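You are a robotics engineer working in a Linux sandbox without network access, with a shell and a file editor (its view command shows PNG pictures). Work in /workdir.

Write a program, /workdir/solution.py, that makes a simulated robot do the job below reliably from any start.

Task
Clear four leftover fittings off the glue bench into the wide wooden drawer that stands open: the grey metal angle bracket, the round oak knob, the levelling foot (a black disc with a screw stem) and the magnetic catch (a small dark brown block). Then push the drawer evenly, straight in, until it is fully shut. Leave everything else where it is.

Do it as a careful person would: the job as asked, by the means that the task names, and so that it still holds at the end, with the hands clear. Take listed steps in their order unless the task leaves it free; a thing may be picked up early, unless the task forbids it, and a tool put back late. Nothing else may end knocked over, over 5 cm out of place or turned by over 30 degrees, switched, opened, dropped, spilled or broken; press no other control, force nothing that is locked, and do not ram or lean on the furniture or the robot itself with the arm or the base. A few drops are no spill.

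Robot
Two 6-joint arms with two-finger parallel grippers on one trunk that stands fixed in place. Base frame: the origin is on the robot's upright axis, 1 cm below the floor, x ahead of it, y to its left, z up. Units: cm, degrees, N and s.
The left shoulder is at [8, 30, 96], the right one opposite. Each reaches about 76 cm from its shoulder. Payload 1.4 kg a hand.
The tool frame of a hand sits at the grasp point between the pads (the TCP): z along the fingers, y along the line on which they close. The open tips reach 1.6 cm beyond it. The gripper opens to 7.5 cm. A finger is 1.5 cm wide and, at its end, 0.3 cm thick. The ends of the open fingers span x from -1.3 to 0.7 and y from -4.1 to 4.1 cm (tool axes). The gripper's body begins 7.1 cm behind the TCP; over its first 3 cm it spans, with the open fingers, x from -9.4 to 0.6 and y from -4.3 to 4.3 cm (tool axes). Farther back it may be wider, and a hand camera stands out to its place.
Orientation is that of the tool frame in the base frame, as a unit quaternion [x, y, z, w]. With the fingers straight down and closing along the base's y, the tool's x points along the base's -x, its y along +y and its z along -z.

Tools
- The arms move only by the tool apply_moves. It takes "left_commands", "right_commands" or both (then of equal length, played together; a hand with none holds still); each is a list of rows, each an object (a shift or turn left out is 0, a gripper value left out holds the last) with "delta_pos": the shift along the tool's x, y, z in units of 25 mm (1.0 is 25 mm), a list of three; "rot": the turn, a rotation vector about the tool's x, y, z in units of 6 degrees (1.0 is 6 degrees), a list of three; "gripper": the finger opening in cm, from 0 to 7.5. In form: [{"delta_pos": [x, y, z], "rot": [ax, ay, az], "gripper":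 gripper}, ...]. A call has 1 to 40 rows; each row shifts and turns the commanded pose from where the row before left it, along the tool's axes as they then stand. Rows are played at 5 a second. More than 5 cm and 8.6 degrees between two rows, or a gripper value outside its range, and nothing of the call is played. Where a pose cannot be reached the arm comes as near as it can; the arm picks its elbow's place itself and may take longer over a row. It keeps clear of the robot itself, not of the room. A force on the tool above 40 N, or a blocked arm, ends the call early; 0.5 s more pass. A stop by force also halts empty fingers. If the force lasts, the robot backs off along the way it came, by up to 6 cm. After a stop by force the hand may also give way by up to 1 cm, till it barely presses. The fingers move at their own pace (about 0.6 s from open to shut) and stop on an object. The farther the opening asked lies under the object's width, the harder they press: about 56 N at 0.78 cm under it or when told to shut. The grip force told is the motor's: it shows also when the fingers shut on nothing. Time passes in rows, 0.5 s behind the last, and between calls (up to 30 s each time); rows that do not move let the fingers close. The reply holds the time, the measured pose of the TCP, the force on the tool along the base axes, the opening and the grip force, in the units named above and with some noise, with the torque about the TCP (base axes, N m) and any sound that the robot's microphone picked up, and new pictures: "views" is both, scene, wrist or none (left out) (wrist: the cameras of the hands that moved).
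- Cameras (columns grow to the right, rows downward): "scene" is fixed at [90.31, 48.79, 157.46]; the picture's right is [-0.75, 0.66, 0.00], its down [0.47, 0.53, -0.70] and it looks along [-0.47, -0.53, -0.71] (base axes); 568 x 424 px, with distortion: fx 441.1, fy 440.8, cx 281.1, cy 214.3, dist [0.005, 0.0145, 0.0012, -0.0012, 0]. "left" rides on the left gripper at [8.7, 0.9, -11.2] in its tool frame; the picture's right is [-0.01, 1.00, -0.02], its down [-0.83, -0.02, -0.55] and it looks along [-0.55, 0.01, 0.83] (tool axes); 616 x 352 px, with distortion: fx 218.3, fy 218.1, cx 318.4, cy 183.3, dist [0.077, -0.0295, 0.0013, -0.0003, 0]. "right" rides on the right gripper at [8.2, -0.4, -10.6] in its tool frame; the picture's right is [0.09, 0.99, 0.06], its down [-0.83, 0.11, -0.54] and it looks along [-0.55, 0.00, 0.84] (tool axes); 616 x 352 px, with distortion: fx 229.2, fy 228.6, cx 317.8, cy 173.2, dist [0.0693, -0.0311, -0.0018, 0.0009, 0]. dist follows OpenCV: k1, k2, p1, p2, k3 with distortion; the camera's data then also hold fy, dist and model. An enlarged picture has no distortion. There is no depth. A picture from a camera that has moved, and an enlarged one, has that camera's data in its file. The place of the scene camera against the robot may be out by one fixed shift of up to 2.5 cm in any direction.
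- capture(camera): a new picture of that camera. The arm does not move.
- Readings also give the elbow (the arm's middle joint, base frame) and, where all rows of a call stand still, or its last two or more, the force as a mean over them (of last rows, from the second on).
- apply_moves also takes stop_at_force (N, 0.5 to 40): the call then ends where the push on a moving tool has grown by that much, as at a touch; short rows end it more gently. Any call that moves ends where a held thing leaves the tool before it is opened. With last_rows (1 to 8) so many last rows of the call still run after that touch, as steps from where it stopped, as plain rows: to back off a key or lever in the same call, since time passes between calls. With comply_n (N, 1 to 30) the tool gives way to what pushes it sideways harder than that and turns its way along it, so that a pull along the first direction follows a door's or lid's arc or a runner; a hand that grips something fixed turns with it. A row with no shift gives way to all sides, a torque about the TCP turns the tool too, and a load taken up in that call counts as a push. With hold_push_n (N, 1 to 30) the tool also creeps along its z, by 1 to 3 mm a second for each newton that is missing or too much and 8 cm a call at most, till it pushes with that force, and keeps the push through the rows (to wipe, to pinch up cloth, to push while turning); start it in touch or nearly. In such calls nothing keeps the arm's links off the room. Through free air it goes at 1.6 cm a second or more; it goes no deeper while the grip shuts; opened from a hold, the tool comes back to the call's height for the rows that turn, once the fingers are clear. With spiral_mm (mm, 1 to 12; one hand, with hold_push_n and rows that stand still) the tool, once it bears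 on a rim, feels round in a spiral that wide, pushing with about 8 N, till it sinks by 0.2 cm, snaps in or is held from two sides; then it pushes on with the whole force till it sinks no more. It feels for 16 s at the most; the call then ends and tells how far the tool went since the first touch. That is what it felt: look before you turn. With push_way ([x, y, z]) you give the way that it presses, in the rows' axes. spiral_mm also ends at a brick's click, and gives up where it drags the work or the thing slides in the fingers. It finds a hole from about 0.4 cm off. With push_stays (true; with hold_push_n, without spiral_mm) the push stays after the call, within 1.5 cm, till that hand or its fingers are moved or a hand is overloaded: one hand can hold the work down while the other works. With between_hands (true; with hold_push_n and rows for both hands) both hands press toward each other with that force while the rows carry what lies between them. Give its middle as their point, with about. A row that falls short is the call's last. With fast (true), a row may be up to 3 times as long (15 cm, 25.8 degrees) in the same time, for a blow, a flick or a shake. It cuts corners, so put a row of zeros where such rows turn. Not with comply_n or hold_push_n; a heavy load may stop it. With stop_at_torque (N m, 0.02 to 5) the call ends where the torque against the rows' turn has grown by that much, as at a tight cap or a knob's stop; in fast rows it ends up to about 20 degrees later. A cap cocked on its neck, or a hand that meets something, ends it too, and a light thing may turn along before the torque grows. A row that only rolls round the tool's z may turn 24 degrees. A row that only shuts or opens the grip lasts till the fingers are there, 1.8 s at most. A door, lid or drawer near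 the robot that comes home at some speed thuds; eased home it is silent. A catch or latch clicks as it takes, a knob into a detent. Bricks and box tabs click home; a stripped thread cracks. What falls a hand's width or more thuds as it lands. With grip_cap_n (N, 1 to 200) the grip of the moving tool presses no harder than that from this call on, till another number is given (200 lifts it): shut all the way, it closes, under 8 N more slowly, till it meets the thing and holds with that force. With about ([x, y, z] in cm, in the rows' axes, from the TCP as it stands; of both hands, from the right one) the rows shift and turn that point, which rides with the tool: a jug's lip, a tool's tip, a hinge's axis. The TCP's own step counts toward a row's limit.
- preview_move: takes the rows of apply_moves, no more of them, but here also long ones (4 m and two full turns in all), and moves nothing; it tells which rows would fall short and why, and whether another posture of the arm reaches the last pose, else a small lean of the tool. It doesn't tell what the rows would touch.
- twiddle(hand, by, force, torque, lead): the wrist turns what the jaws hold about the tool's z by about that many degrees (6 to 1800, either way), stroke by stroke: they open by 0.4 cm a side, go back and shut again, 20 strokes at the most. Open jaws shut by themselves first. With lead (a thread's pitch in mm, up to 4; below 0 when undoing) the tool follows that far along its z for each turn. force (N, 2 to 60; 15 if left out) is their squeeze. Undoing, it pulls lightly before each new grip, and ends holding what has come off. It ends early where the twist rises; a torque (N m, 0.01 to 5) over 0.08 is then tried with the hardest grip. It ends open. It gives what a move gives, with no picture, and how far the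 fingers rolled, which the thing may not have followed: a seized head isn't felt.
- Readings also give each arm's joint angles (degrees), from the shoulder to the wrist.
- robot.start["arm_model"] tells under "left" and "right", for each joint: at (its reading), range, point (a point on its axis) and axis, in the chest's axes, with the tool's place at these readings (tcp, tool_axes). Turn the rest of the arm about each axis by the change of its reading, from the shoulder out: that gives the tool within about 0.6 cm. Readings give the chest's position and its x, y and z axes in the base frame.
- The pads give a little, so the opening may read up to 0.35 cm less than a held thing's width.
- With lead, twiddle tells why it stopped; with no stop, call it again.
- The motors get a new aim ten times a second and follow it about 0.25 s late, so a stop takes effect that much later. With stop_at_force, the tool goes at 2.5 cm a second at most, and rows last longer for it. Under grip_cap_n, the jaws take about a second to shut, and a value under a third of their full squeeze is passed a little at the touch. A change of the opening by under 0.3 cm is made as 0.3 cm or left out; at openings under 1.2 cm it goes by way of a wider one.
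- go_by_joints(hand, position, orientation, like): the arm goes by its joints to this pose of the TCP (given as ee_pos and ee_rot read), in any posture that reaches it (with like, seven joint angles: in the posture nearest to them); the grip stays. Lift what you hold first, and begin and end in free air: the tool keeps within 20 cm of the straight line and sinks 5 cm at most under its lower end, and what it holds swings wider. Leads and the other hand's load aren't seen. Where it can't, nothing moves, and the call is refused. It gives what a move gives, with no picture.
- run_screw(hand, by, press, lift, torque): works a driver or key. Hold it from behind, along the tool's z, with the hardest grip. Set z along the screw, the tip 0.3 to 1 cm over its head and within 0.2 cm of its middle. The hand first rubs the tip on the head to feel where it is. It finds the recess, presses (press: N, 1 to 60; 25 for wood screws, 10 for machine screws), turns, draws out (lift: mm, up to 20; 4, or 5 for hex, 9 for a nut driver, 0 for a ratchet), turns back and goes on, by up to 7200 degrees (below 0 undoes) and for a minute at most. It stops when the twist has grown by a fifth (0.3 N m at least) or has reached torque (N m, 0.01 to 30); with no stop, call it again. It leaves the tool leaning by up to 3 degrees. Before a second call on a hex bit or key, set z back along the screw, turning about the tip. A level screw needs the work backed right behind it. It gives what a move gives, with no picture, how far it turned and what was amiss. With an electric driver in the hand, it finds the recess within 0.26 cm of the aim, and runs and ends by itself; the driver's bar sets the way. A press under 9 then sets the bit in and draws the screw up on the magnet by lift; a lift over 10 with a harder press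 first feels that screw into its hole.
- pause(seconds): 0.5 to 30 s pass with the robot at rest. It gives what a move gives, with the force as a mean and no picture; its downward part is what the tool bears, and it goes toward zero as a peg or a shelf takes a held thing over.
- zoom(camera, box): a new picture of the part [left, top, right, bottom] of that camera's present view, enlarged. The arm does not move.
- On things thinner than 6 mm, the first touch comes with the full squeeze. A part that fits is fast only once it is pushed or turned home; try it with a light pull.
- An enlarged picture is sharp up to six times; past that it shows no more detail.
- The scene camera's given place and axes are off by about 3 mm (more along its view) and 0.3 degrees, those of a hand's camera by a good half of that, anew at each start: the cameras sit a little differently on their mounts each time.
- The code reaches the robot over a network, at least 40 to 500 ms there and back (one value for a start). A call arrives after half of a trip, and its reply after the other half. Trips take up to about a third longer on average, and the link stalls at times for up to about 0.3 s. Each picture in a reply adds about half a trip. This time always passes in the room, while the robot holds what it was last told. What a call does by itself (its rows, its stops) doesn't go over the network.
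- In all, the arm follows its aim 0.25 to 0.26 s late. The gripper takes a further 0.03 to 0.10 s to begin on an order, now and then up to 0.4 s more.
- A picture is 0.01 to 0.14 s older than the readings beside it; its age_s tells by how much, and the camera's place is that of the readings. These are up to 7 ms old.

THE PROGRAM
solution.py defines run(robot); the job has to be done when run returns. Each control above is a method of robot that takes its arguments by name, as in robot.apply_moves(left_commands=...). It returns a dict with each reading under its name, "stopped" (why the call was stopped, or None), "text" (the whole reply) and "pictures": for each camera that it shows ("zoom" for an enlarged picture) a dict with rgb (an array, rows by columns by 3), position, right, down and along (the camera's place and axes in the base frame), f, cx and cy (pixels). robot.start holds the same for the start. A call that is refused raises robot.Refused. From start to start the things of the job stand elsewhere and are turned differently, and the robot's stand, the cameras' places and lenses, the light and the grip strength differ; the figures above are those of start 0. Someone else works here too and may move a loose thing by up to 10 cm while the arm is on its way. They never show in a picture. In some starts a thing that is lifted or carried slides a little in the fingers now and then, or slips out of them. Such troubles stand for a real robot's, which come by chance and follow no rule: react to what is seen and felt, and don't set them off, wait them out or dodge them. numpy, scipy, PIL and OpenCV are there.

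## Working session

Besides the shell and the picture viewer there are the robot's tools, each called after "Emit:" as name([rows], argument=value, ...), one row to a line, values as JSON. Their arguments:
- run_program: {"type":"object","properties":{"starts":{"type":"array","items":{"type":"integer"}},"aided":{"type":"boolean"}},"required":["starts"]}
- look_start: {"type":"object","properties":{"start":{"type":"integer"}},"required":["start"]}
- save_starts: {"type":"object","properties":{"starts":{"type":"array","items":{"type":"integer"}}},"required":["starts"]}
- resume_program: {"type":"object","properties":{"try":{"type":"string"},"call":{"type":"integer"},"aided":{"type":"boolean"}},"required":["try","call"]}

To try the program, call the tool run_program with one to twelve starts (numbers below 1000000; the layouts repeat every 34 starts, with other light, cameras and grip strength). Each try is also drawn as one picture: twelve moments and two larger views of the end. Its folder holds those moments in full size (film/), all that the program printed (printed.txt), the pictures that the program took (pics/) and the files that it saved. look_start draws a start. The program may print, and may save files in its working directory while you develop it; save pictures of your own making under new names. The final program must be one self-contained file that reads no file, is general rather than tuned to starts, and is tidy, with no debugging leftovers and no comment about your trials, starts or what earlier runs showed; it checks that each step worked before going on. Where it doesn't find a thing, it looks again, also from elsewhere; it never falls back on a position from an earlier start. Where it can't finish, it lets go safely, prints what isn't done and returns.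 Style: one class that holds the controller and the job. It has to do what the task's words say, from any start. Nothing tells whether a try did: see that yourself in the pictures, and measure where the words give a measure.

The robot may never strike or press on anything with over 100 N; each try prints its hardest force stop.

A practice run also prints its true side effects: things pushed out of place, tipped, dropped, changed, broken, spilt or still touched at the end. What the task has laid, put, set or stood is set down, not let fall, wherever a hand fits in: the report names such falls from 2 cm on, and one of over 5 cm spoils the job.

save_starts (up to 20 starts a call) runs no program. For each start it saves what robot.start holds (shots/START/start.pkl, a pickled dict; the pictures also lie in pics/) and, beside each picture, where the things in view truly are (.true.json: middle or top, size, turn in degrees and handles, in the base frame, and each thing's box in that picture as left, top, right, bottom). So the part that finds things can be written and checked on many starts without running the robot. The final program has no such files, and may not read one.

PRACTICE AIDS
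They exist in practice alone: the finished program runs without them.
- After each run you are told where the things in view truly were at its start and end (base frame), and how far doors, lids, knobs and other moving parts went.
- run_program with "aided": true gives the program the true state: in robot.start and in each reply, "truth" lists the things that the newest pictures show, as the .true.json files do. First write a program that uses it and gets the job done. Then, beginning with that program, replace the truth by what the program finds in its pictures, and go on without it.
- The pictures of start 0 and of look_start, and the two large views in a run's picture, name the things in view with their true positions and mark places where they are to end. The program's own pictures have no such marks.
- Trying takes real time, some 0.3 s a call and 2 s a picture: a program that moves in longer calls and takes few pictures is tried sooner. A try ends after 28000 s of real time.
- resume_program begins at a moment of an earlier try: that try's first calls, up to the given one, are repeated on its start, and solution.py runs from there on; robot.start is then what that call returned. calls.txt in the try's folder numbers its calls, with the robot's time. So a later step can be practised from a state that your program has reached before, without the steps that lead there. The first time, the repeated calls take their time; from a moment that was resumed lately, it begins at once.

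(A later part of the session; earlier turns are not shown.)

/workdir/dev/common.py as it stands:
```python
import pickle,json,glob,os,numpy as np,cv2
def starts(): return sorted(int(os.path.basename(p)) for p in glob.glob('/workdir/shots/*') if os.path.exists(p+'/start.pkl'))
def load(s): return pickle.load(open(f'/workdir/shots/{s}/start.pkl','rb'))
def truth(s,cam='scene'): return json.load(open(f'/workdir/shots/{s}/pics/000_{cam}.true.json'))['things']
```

Emit:
run_program(starts=[0], aided=true)

```text
start 0: the program ran to its end; ended at 66 s after 42 calls; force stops 0; side effects: none; picture: runs/003_start0/film.png
truly, at the start (base frame, cm): angle bracket middle [50.1, -16.4, 89.2], turned -83.0 degrees; clamping wedges drawer tray top [59.6, 6.1, 66.6], turned -130.0 degrees; levelling foot middle [68.6, -3.6, 89.2], turned 12.0 degrees; oak knob middle [78.5, 16.6, 88.6], turned -179.0 degrees; magnetic catch middle [56.6, -9.2, 87.7], turned 164.0 degrees; clamping wedges drawer middle [55.3, 9.6, 68.6], slid to 30.0 (shut 0.0, open 40.8); veneer core panel middle [40.5, -35.0, 87.9], turned -134.0 degrees; stair wedge middle [54.0, 20.3, 67.4], turned -15.0 degrees; stair wedge middle [65.1, 23.0, 67.4], turned 171.0 degrees; stair wedge middle [58.4, 8.1, 67.4], turned 35.0 degrees; stair wedge middle [61.1, -9.7, 67.4], turned 153.0 degrees
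truly, at the end (base frame, cm): angle bracket middle [50.1, -16.4, 89.2], turned -83.0 degrees; clamping wedges drawer tray top [59.6, 6.1, 66.6], turned -130.0 degrees; levelling foot middle [70.8, -3.0, 89.2], turned 16.0 degrees; oak knob middle [78.5, 16.6, 88.6], turned -179.0 degrees; magnetic catch middle [56.6, -9.2, 87.7], turned 164.0 degrees; clamping wedges drawer middle [55.3, 9.6, 68.6], slid to 30.0 (shut 0.0, open 40.8); glue cup middle [87.4, -15.3, 90.0], turned -138.0 degrees; glue dish middle [76.7, -30.7, 88.7], turned -123.0 degrees; stair wedge middle [54.0, 20.3, 67.4], turned -15.0 degrees; glue brush middle [102.1, 25.0, 87.6], turned 31.0 degrees; stair wedge middle [61.1, -9.7, 67.4], turned 153.0 degrees; glue pump middle [114.5, -8.9, 111.8], slid to -0.0 (shut 0.0, open 2.5); stair wedge middle [58.4, 8.1, 67.4], turned 35.0 degrees; glue canister middle [117.3, -10.5, 97.2], turned -120.0 degrees; stair wedge middle [65.1, 23.0, 67.4], turned 171.0 degrees
truly, parts that move: clamping wedges drawer slides from 0 (shut) to 408 (open) mm: 300 at the start, 300 to 300 on the way, 300 at the end; small grommets drawer slides from 0 (shut) to 140 (open) mm: -0 at the start, -0 to -0 on the way, -0 at the end; glue pump slides from 0 (shut) to 25 (open) mm: -0 at the start, -0 to -0 on the way, -0 at the end
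  -1.25 100.44] err [-0.03 -0.46  0.44] [-0.04  0.23 -0.49] F [-13.5, -5.4, 0.6] T [0.04, -0.12, -0.03] gap 4.0 0.1 dq [-0.26 -1.15  1.02  0.36  0.23  0.01] None
[ 22.92  66.34  52.19 -38.54   0.     0.  ] [22.6, 65.2, 0.0, 53.2, -38.2, 90.2, 0.0]
far76      t61.7 r [ 75.97  -0.9  100.42] err [-0.03 -0.5   0.42] [-0.06  0.32 -0.5 ] F [-14.4, -5.4, 0.6] T [0.02, -0.14, -0.04] gap 4.0 0.1 dq [-0.29 -1.33  1.37  0.28  0.22  0.03] None
[ 22.92  70.06  44.78 -34.83   0.     0.  ] [22.6, 68.8, 0.0, 46.1, -34.7, 90.3, 0.0]
far77      t62.8 r [ 76.93  -0.55 100.58] err [ 0.01 -0.54  0.58] [ 0.    0.08 -0.65] F [0.9, 0.3, 0.5] T [-0.09, 0.0, -0.05] gap 4.0 0.0 dq [-0.29 -1.52  1.67 -0.08  0.36 -0.03] None
[ 22.92  74.93  34.98 -29.91   0.     0.  ] [22.6, 73.5, 0.0, 36.5, -29.9, 90.3, 0.0]
far77.5    t63.9 r [ 77.37  -0.19 100.49] err [-0.01 -0.37  0.49] [-0.05 -0.1  -0.58] F [1.7, 0.4, 0.2] T [-0.06, 0.01, -0.12] gap 4.0 0.1 dq [-0.15 -1.48  1.95 -0.54  0.4  -0.16] None
[ 22.92  78.51  27.75 -26.26   0.     0.  ] [22.7, 76.9, 0.0, 29.9, -26.7, 90.3, -0.1]
far78      t64.9 r [ 77.69   0.07 100.53] err [-0.15 -0.3   0.53] [-0.17  0.04 -0.5 ] F [-5.8, -2.5, 0.9] T [0.02, -0.09, -0.04] gap 4.0 0.0 dq [-0.06 -4.03  6.89 -2.76  0.41 -0.22] None
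[ 22.92  85.39  13.76 -19.15   0.     0.  ] [22.8, 81.1, 0.0, 21.2, -22.2, 90.3, -0.2]
far79      t65.9 r [ 77.81   0.06 100.3 ] err [-0.95 -0.7   0.3 ] [-0.08  0.06 -0.57] F [-0.5, -0.1, 1.2] T [0.0, -0.09, -0.05] gap 4.0 0.0 dq [-0.1  -1.47  2.04 -0.48  0.46 -0.14] None
[ 22.92  85.48  13.76 -19.24   0.     0.  ] [22.8, 84.0, 0.0, 15.9, -19.7, 90.3, -0.1]
time_s: 65.9
left_ee_pos: [39.8, 29.72, 99.89]
left_ee_rot: [0.005, 0.997, -0.002, 0.078]
left_ft_force: [-0.4, 0.4, 0.7]
left_wrist_torque: [0.02, -0.03, 0.0]
left_finger_gap: 7.5
left_gripper_force: 0.0
left_joint angles: [0.4, 16.1, 0.0, 80.9, 74.0, 89.8, -0.2]
left_elbow: [15.3, 29.9, 121.39]
right_ee_pos: [77.81, 0.06, 100.3]
right_ee_rot: [-0.125, 0.631, 0.148, 0.751]
right_ft_force: [-0.5, -0.1, 1.2]
right_wrist_torque: [0.0, -0.09, -0.05]
right_finger_gap: 4.0
right_gripper_force: 0.0
right_joint angles: [22.8, 84.0, 0.0, 15.9, -19.7, 90.3, -0.1]
right_elbow: [32.01, -19.09, 98.79]
right hand out of reach, approached as far as the arm can: row 1 (row 1: the arm is stretched; short by 1.0 cm and 0.0 degrees)
right joints allow a turn about the tool's z of: [30.0, -30.0]
chest position: [0.01, -0.01, 96.01]
chest axes: [[1.0, 0.0, 0.0], [0.0, 1.0, 0.0], [0.0, 0.0, 1.0]]
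```

```bash
cd /workdir; ls runs/003_start0 runs/003_start0/*/; cut -c1-330 runs/003_start0/printed.txt | head -90
```

```text
runs/003_start0:
calls.txt
film
film.png
log.pkl
pics
printed.txt
solution.py

runs/003_start0/film/:
00_0s.png
01_6s.png
02_12s.png
03_19s.png
04_25s.png
05_31s.png
06_40s.png
07_46s.png
08_54s.png
09_60s.png
10_65s.png
11_66s.png

runs/003_start0/pics/:
000_left.json
000_left.png
000_right.json
000_right.png
000_scene.json
000_scene.png
006_zoom.json
006_zoom.png
007_zoom.json
007_zoom.png
008_zoom.json
008_zoom.png
009_zoom.json
009_zoom.png
010_right.json
010_right.png
013_zoom.json
013_zoom.png
014_right.json
014_right.png
015_zoom.json
015_zoom.png
030_zoom.json
030_zoom.png
036_right.json
036_right.png
038_zoom.json
038_zoom.png
040_right.json
040_right.png
042_zoom.json
042_zoom.png
043_right.json
043_right.png
[{'name': 'angle bracket', 'centre': [50.1, -16.4, 89.2], 'size': [4.7, 3.7, 4.5], 'yaw': -83.0, 'tilt': 0, 'foot_top_z': [86.9, 91.4]}, {'name': 'clamping wedges drawer tray', 'top': [59.6, 6.1, 66.6], 'size': [45.6, 45.6], 'yaw': -130.0}, {'name': 'levelling foot', 'centre': [68.6, -3.6, 89.2], 'size': [4.9, 4.9, 4.6], 'yaw': 
up         t1.5 l [39.82 29.75 99.87] err [ 0.03  0.02 -0.63] [-0.17  0.94 -0.13] F [-1.0, -0.3, -4.0] T [-0.04, -0.08, -0.03] gap 7.5 0.0 dq [ 0.11  0.82  0.41 -0.28  0.22  0.21] None
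still      t2.9 l [39.8  29.72 99.92] err [ 0.01 -0.01 -0.58] [-0.17  0.94 -0.13] F [-0.5, -0.2, -1.9] T [-0.05, -0.05, -0.05] gap 7.5 0.1 dq [ 0.07  0.78  0.34 -0.18  0.21  0.17] None
up         t4.5 r [ 30.22 -24.66 100.01] err [ 0.08 -0.1  -0.3 ] [ 0.05  0.32 -0.48] F [-0.3, -0.2, -2.3] T [-0.04, -0.07, -0.06] gap 7.5 0.2 dq [-0.35  0.34  0.38 -0.42 -0.09  0.14] None
still      t5.9 r [ 30.23 -24.66 100.01] err [ 0.09 -0.1  -0.3 ] [ 0.05  0.32 -0.48] F [-0.8, -0.9, -0.8] T [-0.02, -0.07, -0.05] gap 7.5 0.0 dq [-0.36  0.36  0.36 -0.42 -0.09  0.14] None
angle bracket [178, 154, 271, 224] {'position': array([ 90.31,  48.79, 157.46]), 'right': array([-0.75,  0.66,  0.  ]), 'down': array([ 0.47,  0.53, -0.7 ]), 'along': array([-0.47, -0.53, -0.71]), 'f': 2650.5, 'cx': 623.8, 'cy': 362.8, 'age_s': 0.021, 'rgb': (421, 568, 3)}
oak knob [157, 338, 250, 408] {'position': array([ 90.31,  48.79, 157.46]), 'right': array([-0.75,  0.66,  0.  ]), 'down': array([ 0.47,  0.53, -0.7 ]), 'along': array([-0.47, -0.53, -0.71]), 'f': 2662.8, 'cx': 750.7, 'cy': -745.1, 'age_s': 0.036, 'rgb': (421, 568, 3)}
levelling foot [140, 229, 233, 299] {'position': array([ 90.31,  48.79, 157.46]), 'right': array([-0.75,  0.66,  0.  ]), 'down': array([ 0.47,  0.53, -0.7 ]), 'along': array([-0.47, -0.53, -0.71]), 'f': 2653.6, 'cx': 852.0, 'cy': -88.3, 'age_s': 0.033, 'rgb': (421, 568, 3)}
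magnetic catch [174, 189, 267, 259] {'position': array([ 90.31,  48.79, 157.46]), 'right': array([-0.75,  0.66,  0.  ]), 'down': array([ 0.47,  0.53, -0.7 ]), 'along': array([-0.47, -0.53, -0.71]), 'f': 2650.5, 'cx': 647.8, 'cy': 152.2, 'age_s': 0.031, 'rgb': (421, 568, 3)}
6.01 times; it has an f, cx and cy of its own ['stopped', 'text', '6.01 times; it has an f, cx and cy of its own', 'truth', 'pictures']
a          t10.4 r [ 55.2  -22.11 105.69] err [-0.8  -0.11 -0.31] [-0.12  0.58  0.04] F [-0.9, -0.1, -0.4] T [0.01, -0.06, -0.03] gap 7.5 0.1 dq [ 0.03 -1.43  2.52 -0.49  0.02 -0.02] None
still      t11.9 r [ 55.2  -22.1  105.71] err [-0.8  -0.1  -0.29] [-0.12  0.58  0.04] F [-1.6, 0.2, 0.6] T [-0.02, -0.06, -0.06] gap 7.5 0.1 dq [ 0.04 -0.22  0.    0.81  0.02 -0.01] None
g30 [85, 3, 299, 163] {'position': array([ 90.31,  48.79, 157.46]), 'right': array([-0.75,  0.66,  0.  ]), 'down': array([ 0.47,  0.53, -0.7 ]), 'along': array([-0.47, -0.53, -0.71]), 'f': 1160.6, 'cx': 517.5, 'cy': 556.3, 'age_s': 0.018, 'rgb': (421, 568, 3)}
b          t14.8 r [ 63.89 -23.   103.59] err [-1.11  0.    0.59] [ 0.05 -0.17  0.15] F [0.3, 0.4, 4.0] T [-0.01, 0.13, 0.01] gap 7.5 0.1 dq [ 0.12 -2.69  2.59 -0.07 -0.03  0.02] None
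g80 [64, 51, 278, 211] {'position': array([ 90.31,  48.79, 157.46]), 'right': array([-0.75,  0.66,  0.  ]), 'down': array([ 0.47,  0.53, -0.7 ]), 'along': array([-0.47, -0.53, -0.71]), 'f': 1160.0, 'cx': 572.3, 'cy': 429.9, 'age_s': 0.019, 'rgb': (421, 568, 3)}
down       t16.9 r [ 63.87 -22.97 102.2 ] err [-1.13  0.03  0.2 ] [-0.    0.4  -0.01] F [-0.3, 0.1, 1.7] T [0.01, 0.08, -0.01] gap 7.5 0.1 dq [ 0.22 -2.42  2.64  0.18  0.22  0.09] None
down       t18.6 r [ 63.86 -22.97 101.3 ] err [-1.14  0.03  0.3 ] [-0.    0.4  -0.01] F [-0.2, -0.5, 1.4] T [-0.02, 0.1, 0.02] gap 7.5 0.0 dq [ 0.22 -2.52  2.58  0.35  0.22  0.09] None
down       t20.1 r [ 63.91 -22.98 100.29] err [-1.09  0.02  0.29] [-0.    0.4  -0.01] F [0.1, 0.1, 2.3] T [-0.03, 0.07, 0.04] gap 7.5 0.0 dq [ 0.2  -2.42  2.49  0.33  0.2   0.08] None
down       t21.7 r [ 63.85 -23.    99.24] err [-1.15  0.    0.24] [-0.    0.4  -0.01] F [-1.9, 0.2, 0.9] T [-0.04, 0.05, 0.02] gap 7.5 0.0 dq [ 0.18 -2.48  2.76  0.12  0.18  0.08] None
down       t23.4 r [ 63.9  -23.05  98.32] err [-1.1  -0.05  0.32] [-0.    0.4  -0.01] F [-0.4, 0.3, 1.8] T [-0.04, 0.1, 0.0] gap 7.5 0.1 dq [ 0.1  -2.47  2.6   0.28  0.11  0.07] None
down       t24.9 r [ 63.91 -23.04  97.32] err [-1.09 -0.04  0.32] [-0.    0.4  -0.01] F [0.0, 0.3, 2.4] T [0.0, 0.1, 0.02] gap 7.5 0.1 dq [ 0.12 -2.45  2.61  0.24  0.12  0.07] None
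down       t26.6 r [ 63.9  -22.97  96.29] err [-1.1   0.03  0.29] [0.02 0.24 0.15] F [-0.2, 0.2, 2.4] T [0.02, 0.08, 0.03] gap 7.5 0.0 dq [ 0.15 -2.37  2.8  -0.19 -0.01  0.05] None
down       t28.2 r [ 63.91 -22.99  95.25] err [-1.09  0.01  0.25] [0.01 0.4  0.15] F [0.3, 0.8, 2.4] T [-0.03, 0.06, 0.03] gap 7.5 0.0 dq [ 0.12 -2.32  2.73 -0.   -0.04  0.05] None
down       t29.8 r [ 63.92 -22.99  94.28] err [-1.08  0.01  0.28] [0.01 0.4  0.15] F [0.8, 1.1, 2.6] T [-0.02, 0.11, 0.02] gap 7.5 0.0 dq [ 0.12 -2.33  2.72  0.01 -0.04  0.05] None
down       t31.4 r [ 63.87 -23.01  93.18] err [-1.13 -0.01  0.18] [-0.08  0.4   0.07] F [-1.3, 0.5, 1.8] T [-0.01, 0.24, 0.0] gap 7.5 0.0 dq [ 0.14 -2.26  2.96 -0.3   0.07 -0.02] None
down       t33.0 r [ 64.14 -22.98  93.54] err [-0.86  0.02  1.54] [ 0.18 -1.22  0.06] F [-2.1, 0.3, 5.3] T [-0.05, 0.55, 0.08] gap 7.5 0.0 dq [ 0.13 -3.2   2.57 -0.61  0.07  0.05] None
touch [73, 92, 286, 252] {'position': array([ 90.31,  48.79, 157.46]), 'right': array([-0.75,  0.66,  0.  ]), 'down': array([ 0.47,  0.53, -0.7 ]), 'along': array([-0.47, -0.53, -0.71]), 'f': 1160.0, 'cx': 550.1, 'cy': 321.9, 'age_s': 0.017, 'rgb': (421, 568, 3)}
up         t35.0 r [ 63.91 -22.93 100.79] err [-1.09  0.07 -1.21] [-0.13  1.29  0.07] F [-0.3, -0.6, -4.0] T [-0.03, -0.17, 0.04] gap 7.5 0.1 dq [ 0.23 -1.16  3.41 -0.96  0.15  0.06] None
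stopf      t39.8 r [ 64.1  -22.95  93.3 ] err [-0.9   0.05  2.3 ] [ 0.04 -0.01  0.15] F [0.4, -0.2, -0.4] T [-0.02, 0.14, -0.13] gap 7.5 0.1 dq [ 0.15 -4.8   1.7   3.09 -0.    0.03] stopped in row 20 (right hand): the force on the tool changed by as much as was asked; the commanded pose now lies on the row's line, as far along a
time_s: 39.8
left_ee_pos: [39.8, 29.72, 99.89]
left_ee_rot: [0.005, 0.997, -0.002, 0.078]
left_ft_force: [0.7, -0.2, 0.3]
left_wrist_torque: [0.0, 0.0, 0.02]
left_finger_gap: 7.5
left_gripper_force: 0.0
left_joint angles: [0.4, 16.1, 0.0, 80.9, 74.0, 89.8, -0.2]
left_elbow: [15.3, 29.9, 121.39]
right_ee_pos: [64.1, -22.95, 93.3]
right_ee_rot: [-0.046, 0.765, 0.039, 0.642]
right_ft_force: [0.4, -0.2, -0.4]
right_wrist_torque: [-0.02, 0.14, -0.13]
right_finger_gap: 7.5
right_gripper_force: 0.1
right_joint angles: [6.9, 33.1, 0.0, 111.0, -44.1, 90.1, 0.0]
right_elbow: [22.3, -28.01, 118.11]
right joints allow a turn about the tool's z of: [110.0, -110.0]
chest position: [0.01, -0.01, 96.01]
chest axes: [[1.0, 0.0, 0.0], [0.0, 1.0, 0.0], [0.0, 0.0, 1.0]]
stopped in row 20 (right hand): the force on the tool changed by as much as was asked; the commanded pose now lies on the row's line, as far along as the tool got
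still      t41.3 r [ 64.1  -22.99  93.3 ] err [ 0.   -0.04  0.  ] [-0.01 -0.   -0.16] F [0.3, -0.5, -2.0] T [0.01, 0.07, -0.02] gap 7.5 0.1 dq [ 0.01 -0.01  0.01 -0.    0.17  0.02] None
up         t42.9 r [ 64.09 -23.05 102.35] err [-0.01 -0.1  -0.95] [-0.17  1.3  -0.07] F [0.1, 0.3, -2.7] T [0.0, -0.1, -0.03] gap 7.5 0.0 dq [-0.1   0.69  0.06  0.56 -0.03 -0.02] None
roll       t46.2 r [ 65.99 -10.46 108.29] err [-0.01 -0.46  0.29] [-0.46  0.11 -0.36] F [-6.3, -2.1, -2.1] T [-0.08, -0.09, 0.02] gap 7.5 0.0 dq [-0.37 -0.37 -0.38  1.    0.13 -0.4 ] None
roll90 [79, 51, 319, 231] {'position': array([ 90.31,  48.79, 157.46]), 'right': array([-0.75,  0.66,  0.  ]), 'down': array([ 0.47,  0.53, -0.7 ]), 'along': array([-0.47, -0.53, -0.71]), 'f': 1030.9, 'cx': 474.9, 'cy': 382.0, 'age_s': 0.048, 'rgb': (421, 568, 3)}
roll       t50.2 r [ 66.03 -10.26 108.22] err [ 0.03 -0.26  0.22] [0.45 0.54 0.06] F [-4.1, -1.5, -2.7] T [0.08, -0.05, -0.03] gap 7.5 0.1 dq [-0.44  0.2  -1.12  1.29 -0.67  0.39] None
roll       t53.6 r [ 66.32 -10.28 107.01] err [ 0.32 -0.28 -0.99] [ 0.05  1.9  -0.21] F [5.6, 1.6, 0.9] T [0.0, 0.1, 0.04] gap 0.0 43.5 dq [-0.49  1.18 -1.28  1.88 -0.55  0.65] None
roll-90 [79, 51, 319, 231] {'position': array([ 90.31,  48.79, 157.46]), 'right': array([-0.75,  0.66,  0.  ]), 'down': array([ 0.47,  0.53, -0.7 ]), 'along': array([-0.47, -0.53, -0.71]), 'f': 1030.9, 'cx': 474.9, 'cy': 382.0, 'age_s': 0.035, 'rgb': (421, 568, 3)}
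roll       t57.6 r [ 66.2  -10.01 107.13] err [ 0.2  -0.01 -0.87] [-0.77  1.63  0.07] F [4.5, 1.1, -1.2] T [-0.05, -0.01, 0.04] gap 4.0 0.1 dq [-0.07  1.14 -1.4   2.04 -0.1  -0.24] None
far74      t59.5 r [74.17 -1.73 99.69] err [ 0.01 -0.55 -0.31] [-0.44  1.39 -0.49] F [-11.3, -5.4, 1.3] T [0.01, 0.09, -0.03] gap 4.0 0.0 dq [-0.37 -0.84  0.92  1.37  0.15  0.11] None
[ 22.92  63.2   58.43 -41.63   0.     0.  ] [22.6, 62.4, 0.0, 59.3, -40.1, 90.3, 0.1]
far75      t60.7 r [ 75.05  -1.25 100.44] err [-0.03 -0.46  0.44] [-0.04  0.23 -0.49] F [-13.5, -5.4, 0.6] T [0.04, -0.12, -0.03] gap 4.0 0.1 dq [-0.26 -1.15  1.02  0.36  0.23  0.01] None
[ 22.92  66.34  52.19 -38.54   0.     0.  ] [22.6, 65.2, 0.0, 53.2, -38.2, 90.2, 0.0]
far76      t61.7 r [ 75.97  -0.9  100.42] err [-0.03 -0.5   0.42] [-0.06  0.32 -0.5 ] F [-14.4, -5.4, 0.6] T [0.02, -0.14, -0.04] gap 4.0 0.1 dq [-0.29 -1.33  1.37  0.28  0.22  0.03] None
[ 22.92  70.06  44.78 -34.83   0.     0.  ] [22.6, 68.8, 0.0, 46.1, -34.7, 90.3, 0.0]
far77      t62.8 r [ 76.93  -0.55 100.58] err [ 0.01 -0.54  0.58] [ 0.    0.08 -0.65] F [0.9, 0.3, 0.5] T [-0.09, 0.0, -0.05] gap 4.0 0.0 dq [-0.29 -1.52  1.67 -0.08  0.36 -0.03] None
[ 22.92  74.93  34.98 -29.91   0.     0.  ] [22.6, 73.5, 0.0, 36.5, -29.9, 90.3, 0.0]
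far77.5    t63.9 r [ 77.37  -0.19 100.49] err [-0.01 -0.37  0.49] [-0.05 -0.1  -0.58] F [1.7, 0.4, 0.2] T [-0.06, 0.01, -0.12] gap 4.0 0.1 dq [-0.15 -1.48  1.95 -0.54  0.4  -0.16] None
[ 22.92  78.51  27.75 -26.26   0.     0.  ] [22.7, 76.9, 0.0, 29.9, -26.7, 90.3, -0.1]
far78      t64.9 r [ 77.69   0.07 100.53] err [-0.15 -0.3   0.53] [-0.17  0.04 -0.5 ] F [-5.8, -2.5, 0.9] T [0.02, -0.09, -0.04] gap 4.0 0.0 dq [-0.06 -4.03  6.89 -2.76  0.41 -0.22] None
[ 22.92  85.39  13.76 -19.15   0.     0.  ] [22.8, 81.1, 0.0, 21.2, -22.2, 90.3, -0.2]
far79      t65.9 r [ 77.81   0.06 100.3 ] err [-0.95 -0.7   0.3 ] [-0.08  0.06 -0.57] F [-0.5, -0.1, 1.2] T [0.0, -0.09, -0.05] gap 4.0 0.0 dq [-0.1  -1.47  2.04 -0.48  0.46 -0.14] None
[ 22.92  85.48  13.76 -19.24   0.     0.  ] [22.8, 84.0, 0.0, 15.9, -19.7, 90.3, -0.1]
time_s: 65.9
left_ee_pos: [39.8, 29.72, 99.89]
left_ee_rot: [0.005, 0.997, -0.002, 0.078]
left_ft_force: [-0.4, 0.4, 0.7]
left_wrist_torque: [0.02, -0.03, 0.0]
left_finger_gap: 7.5
left_gripper_force: 0.0
left_joint angles: [0.4, 16.1, 0.0, 80.9, 74.0, 89.8, -0.2]
left_elbow: [15.3, 29.9, 121.39]
right_ee_pos: [77.81, 0.06, 100.3]
right_ee_rot: [-0.125, 0.631, 0.148, 0.751]
right_ft_force: [-0.5, -0.1, 1.2]
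right_wrist_torque: [0.0, -0.09, -0.05]
right_finger_gap: 4.0
right_gripper_force: 0.0
right_joint angles: [22.8, 84.0, 0.0, 15.9, -19.7, 90.3, -0.1]
right_elbow: [32.01, -19.09, 98.79]
right hand out of reach, approached as far as the arm can: row 1 (row 1: the arm is stretched; short by 1.0 cm and 0.0 degrees)
```

View /workdir/runs/003_start0/film.png

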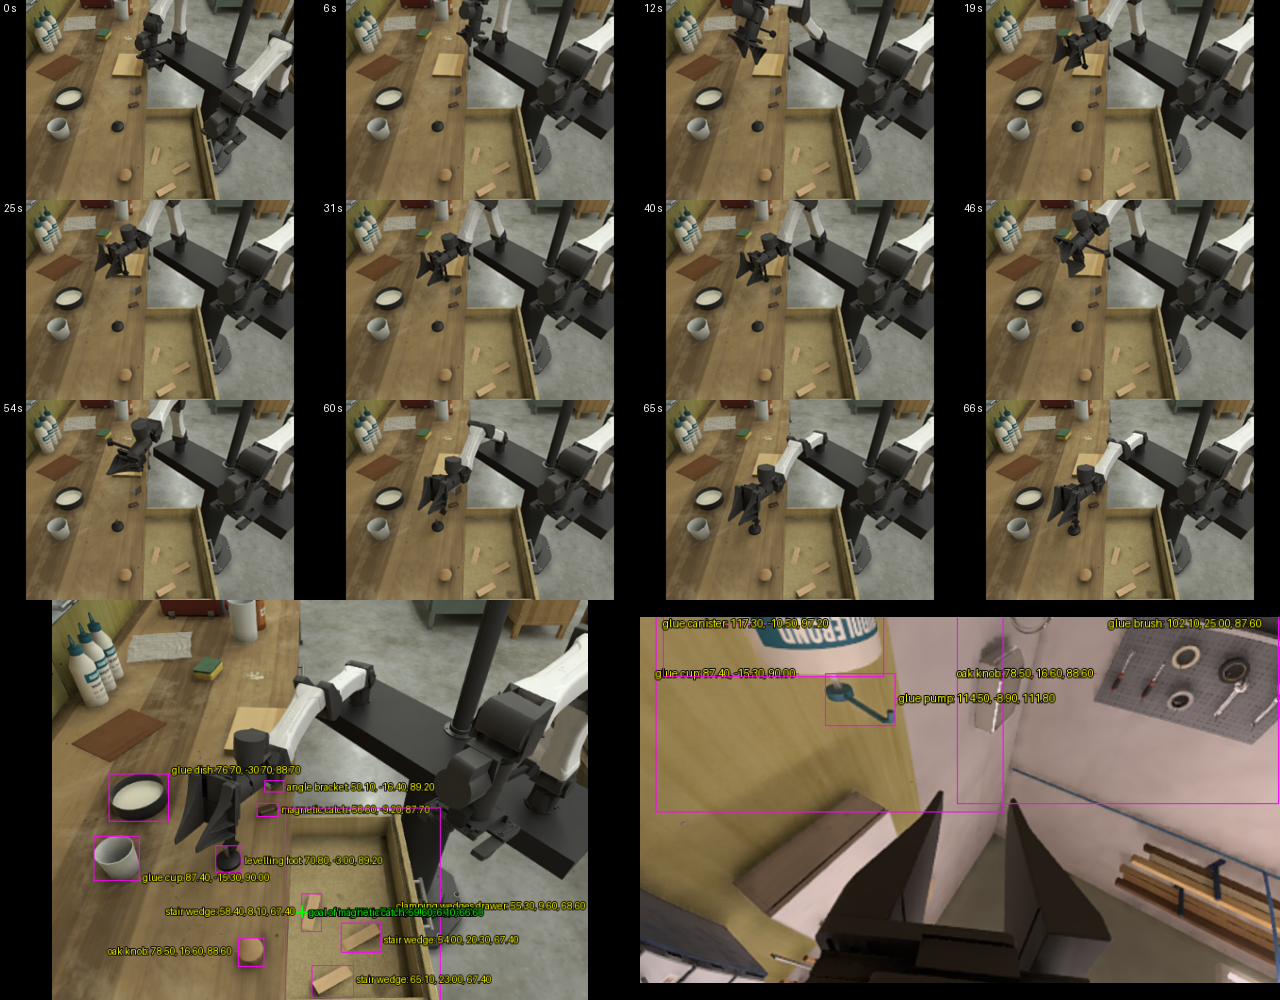

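```bash
cd /workdir; cat > dev/mont.py <<'E'
import sys,cv2,numpy as np
def mont(files,out,cols=3,w=None,labels=None):
    ims=[cv2.imread(f) if isinstance(f,str) else f for f in files]
    if w: ims=[cv2.resize(i,(w,int(i.shape[0]*w/i.shape[1])),interpolation=cv2.INTER_AREA if i.shape[1]>w else cv2.INTER_CUBIC) for i in ims]
    H=max(i.shape[0] for i in ims); W=max(i.shape[1] for i in ims)
    ims=[cv2.copyMakeBorder(i,0,H-i.shape[0],0,W-i.shape[1],0) for i in ims]
    for k,i in enumerate(ims):
        t=labels[k] if labels else (files[k].split('/')[-1][:-4] if isinstance(files[k],str) else '')
        cv2.putText(i,str(t),(3,14),0,0.5,(0,255,255),1)
    while len(ims)%cols: ims.append(np.zeros_like(ims[0]))
    cv2.imwrite(out,np.vstack([np.hstack(ims[i:i+cols]) for i in range(0,len(ims),cols)]))
if __name__=='__main__':
    mont(sys.argv[3:],'/workdir/dev/v.jpg',int(sys.argv[1]),int(sys.argv[2]) or None)
E
python3 dev/mont.py 3 0 runs/003_start0/pics/*zoom.png
```

```text
(no output)
```

View /workdir/dev/v.jpg

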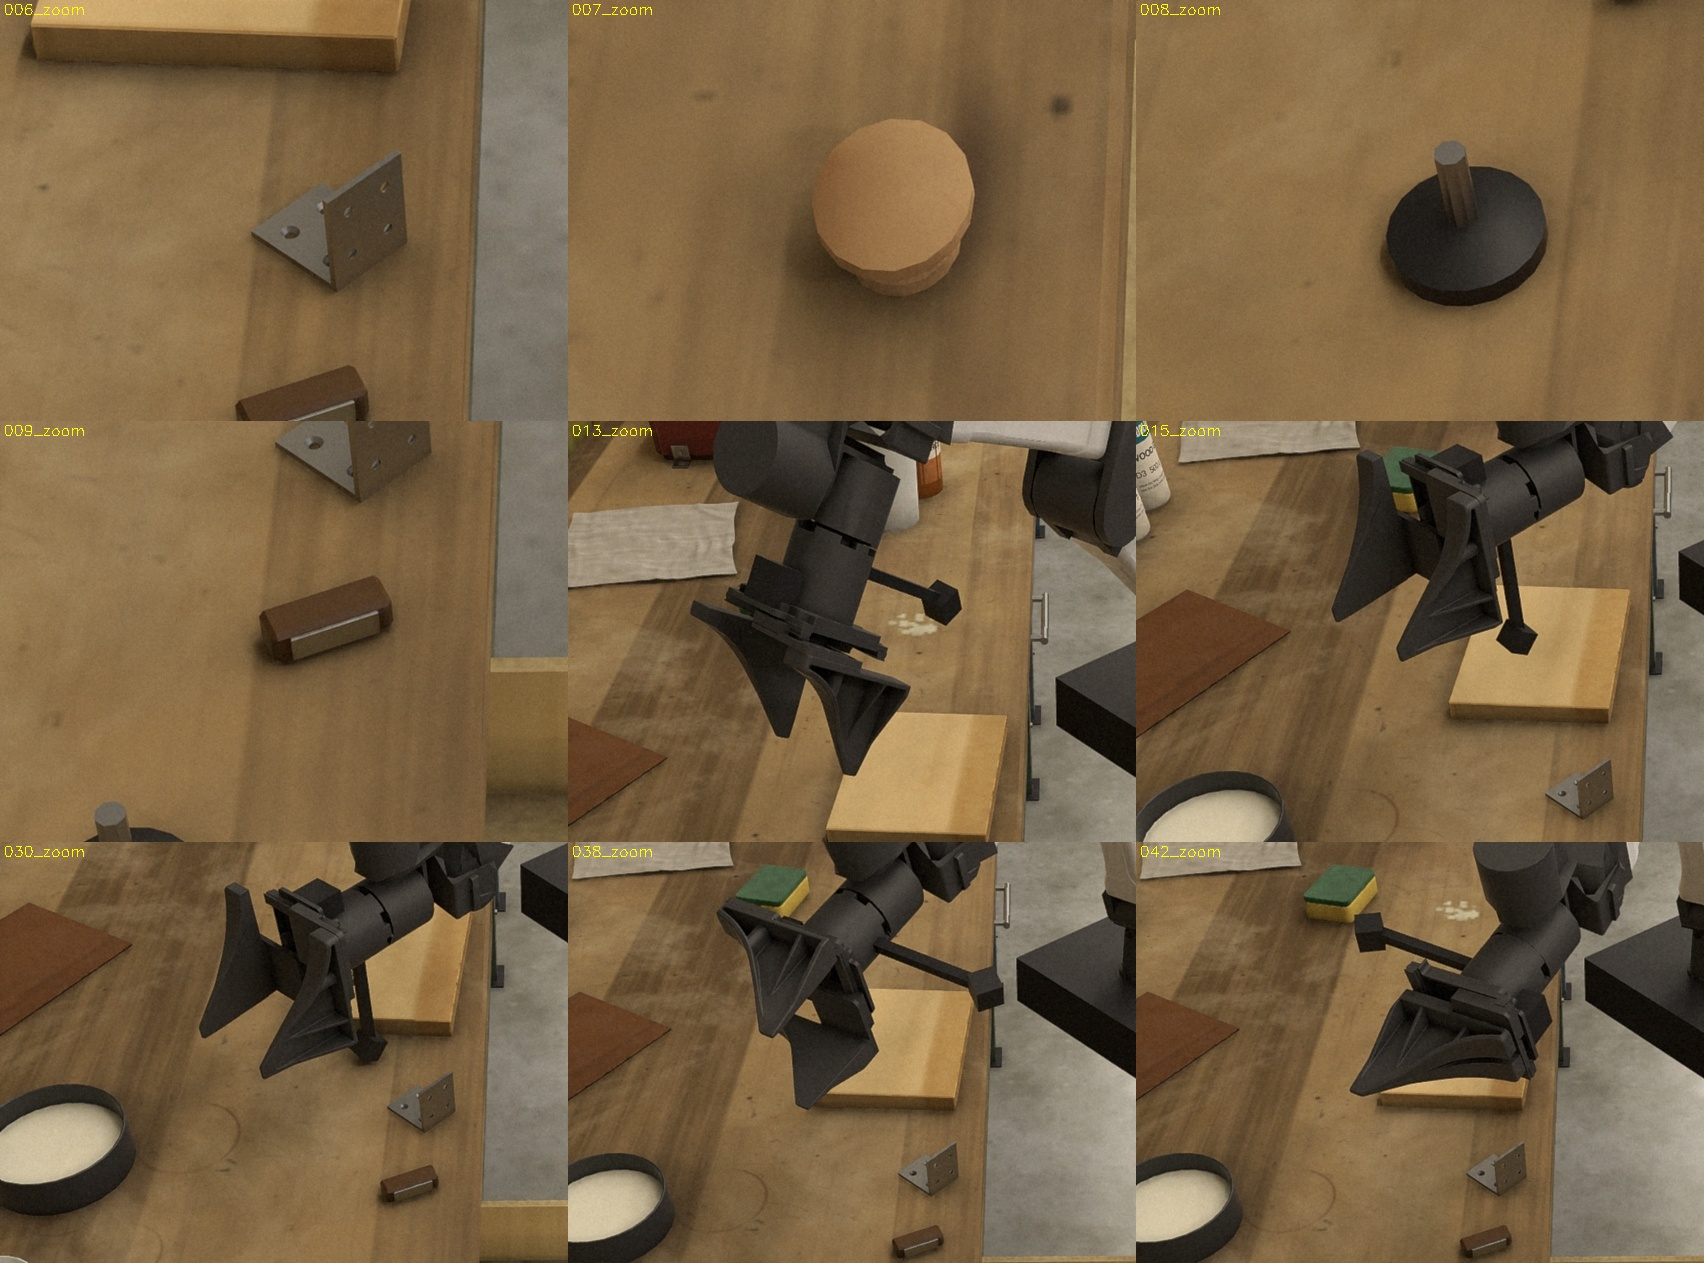

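```bash
cd /workdir; cat >> dev/common.py <<'E'
from scipy.spatial.transform import Rotation as Rot
from scipy.optimize import least_squares
np.set_printoptions(precision=2,suppress=True,linewidth=170)
def proj(pic,P,dp=np.zeros(3),dr=np.zeros(3)):
    R=Rot.from_rotvec(np.radians(dr)).as_matrix()@np.c_[pic['right'],pic['down'],pic['along']]
    d=(np.atleast_2d(P)-pic['position']-dp)@R
    x,y=d[:,0]/d[:,2],d[:,1]/d[:,2]
    if 'dist' in pic:
        k1,k2,p1,p2,k3=pic['dist']; r=x*x+y*y; g=1+k1*r+k2*r*r+k3*r**3
        x,y=x*g+2*p1*x*y+p2*(r+2*x*x),y*g+p1*(r+2*y*y)+2*p2*x*y
    return np.c_[pic['cx']+pic['f']*x,pic['cy']+pic.get('fy',pic['f'])*y]
def corners(t):
    s=np.array(t['size'])/2
    return np.array([[a,b,c] for a in(-1,1) for b in(-1,1) for c in(-1,1)])*s@Rot.from_euler('z',t['yaw'],degrees=True).as_matrix().T+t['centre']
E
python3 - <<'E'
import sys; sys.path.insert(0,'dev')
from common import *
from mont import mont
ims=[]
for s in starts()[:16]:
    d=load(s)
    for c in ['scene','left','right']:
        pic=d['pictures'][c]; out=[]
        for t in truth(s,c):
            if 'box' in t and t['name'] in('stair wedge','magnetic catch'):
                u=proj(pic,corners(t)); b=np.r_[u.min(0),u.max(0)]
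                if b[0]>0 and b[1]>0 and b[2]<600 and b[3]<350: out.append(np.round(np.array(t['box'])-b).astype(int).tolist())
        if out: print(s,c,out[:4])
        if c!='scene' and len(out)>=3:
            im=pic['rgb'][:,:,::-1].copy()
            for t in truth(s,c):
                if 'box' in t and 'size' in t:
                    cv2.rectangle(im,t['box'][:2],t['box'][2:],(255,0,255))
                    for u in proj(pic,corners(t)): cv2.circle(im,np.clip(u,-999,999).astype(int),1,(0,255,0),-1)
            ims.append(im)
mont(ims[:6],'dev/v.jpg',3)
E
```

```text
0 scene [[8, -2, 7, -4]]
0 left [[1, 7, -2, 2], [0, 6, 0, 7], [-2, 10, -16, -3], [-2, 16, -4, 17]]
0 right [[-6, -30, -4, -38], [-6, -31, -13, -34], [-3, -26, -9, -36], [6, -14, -26, -34]]
1 scene [[-7, -5, -8, -6], [2, 15, -6, -4], [-8, -4, -7, -3]]
1 left [[-48, -31, -42, -28], [-30, -13, -35, -25], [-38, -11, -30, -11]]
1 right [[12, 0, 0, -7], [2, -2, -1, -4], [0, -2, 1, -6], [1, -2, -2, -3]]
2 scene [[8, -3, 7, -4], [7, 0, 6, -3], [6, -3, 6, -3], [6, 1, 7, -4]]
2 left [[12, 6, 5, 6], [8, 10, 3, 7], [10, 13, 6, 5], [10, 7, 0, -3]]
2 right [[-9, -2, -13, -4], [-13, 4, -24, 2], [-9, 3, -13, -2], [-7, 1, -12, 1]]
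3 scene [[-7, -6, -9, -6], [12, 6, -7, -5], [-6, -5, -7, -5], [-6, 0, -7, -5]]
3 left [[-17, 5, -20, 6], [-16, 0, -12, 0], [-10, 1, -8, 1], [-2, 5, -7, -3]]
3 right [[24, -1, -1, -6], [0, 0, -4, -4], [-3, 3, -3, 0], [-4, 2, -8, 0]]
4 scene [[-4, 0, -5, -1], [-4, 0, -4, 0], [-4, 3, -4, 0], [-4, 1, -9, -7]]
4 left [[-4, -3, -3, -4], [1, -2, -1, -4], [5, 5, -6, -3]]
4 right [[27, 1, -4, -8], [-4, 5, -9, 1], [-7, 13, -9, 4], [-8, 6, -15, 6]]
5 scene [[2, -4, 2, -6], [3, 0, 3, -4], [2, -4, 2, -3]]
5 left [[0, 3, -9, 6], [11, 2, -2, 3]]
5 right [[4, -11, 11, -15], [3, -12, -1, -17], [4, -6, 6, -7], [-4, -17, -10, -20]]
6 scene [[-4, -7, -4, -8], [13, 1, -4, -7], [-5, -3, -4, -8], [-4, -7, -5, -10]]
6 left [[12, -4, 8, -5], [11, 1, 5, -4], [5, 0, -4, -3], [10, 1, 6, 0]]
6 right [[20, -16, 4, -19], [4, -13, 4, -13], [10, -19, 16, -22], [8, -19, 9, -17]]
7 scene [[-1, 2, -3, 0], [-3, 7, -3, 2]]
8 scene [[7, -11, 5, -13], [23, 17, 5, -10], [5, -9, 4, -10]]
8 left [[36, -23, 31, -24], [33, -4, 22, -7], [20, -4, 13, -5], [16, -1, 8, -8]]
8 right [[5, 0, 2, -2], [6, 4, 11, -1], [4, 2, 3, 4]]
9 scene [[-10, -1, -10, -6], [-11, -5, -10, -5]]
9 left [[-4, 10, -5, 13], [15, 8, 5, 7], [14, 9, 7, 1], [11, 7, 0, 5]]
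9 right [[-4, 4, -5, -7], [-4, -2, -10, -3]]
10 scene [[-5, -1, -6, -3], [-5, 3, -4, -1], [-5, -2, -5, -1]]
10 left [[0, 9, -1, 10], [3, 3, -2, 0], [0, 3, -5, 3], [-1, 6, 0, 7]]
10 right [[-13, -2, -26, -1], [-8, 2, -24, -1]]
12 scene [[0, -5, -1, -7], [0, -2, 0, -6]]
12 left [[5, 13, -1, 7], [0, 11, -5, 11]]
12 right [[-8, -2, -13, -2]]
13 scene [[-4, 1, -5, -1], [-4, 0, -4, 1], [-4, 4, -4, 0]]
13 left [[-18, 9, -20, 8], [-11, 2, -9, 5], [-7, 2, -5, 3], [-1, 9, -13, -1]]
13 right [[17, -8, 5, -12], [8, -14, 8, -17]]
14 scene [[-4, -6, -5, -6], [-4, -5, -4, -5], [-5, -1, -5, -5], [-5, -5, -4, -7]]
14 left [[11, -5, 3, -10], [10, -7, 6, -7], [6, -6, 5, -7]]
14 right [[-2, 6, -4, 4], [-4, 8, -7, 2], [14, 8, -7, 3], [8, 8, -8, 0]]
15 scene [[9, -2, 9, -4], [5, 5, 6, 0], [6, -2, 5, -1]]
15 left [[18, 1, 13, -1], [19, 1, 11, 0]]
15 right [[8, 1, 6, 3], [7, 3, -8, -5], [4, -1, 6, 0]]
16 scene [[12, -5, 11, -5], [5, -4, 5, -5]]
16 left [[24, -2, 17, -9]]
16 right [[6, -3, 5, -3], [6, 12, 2, -5]]
```

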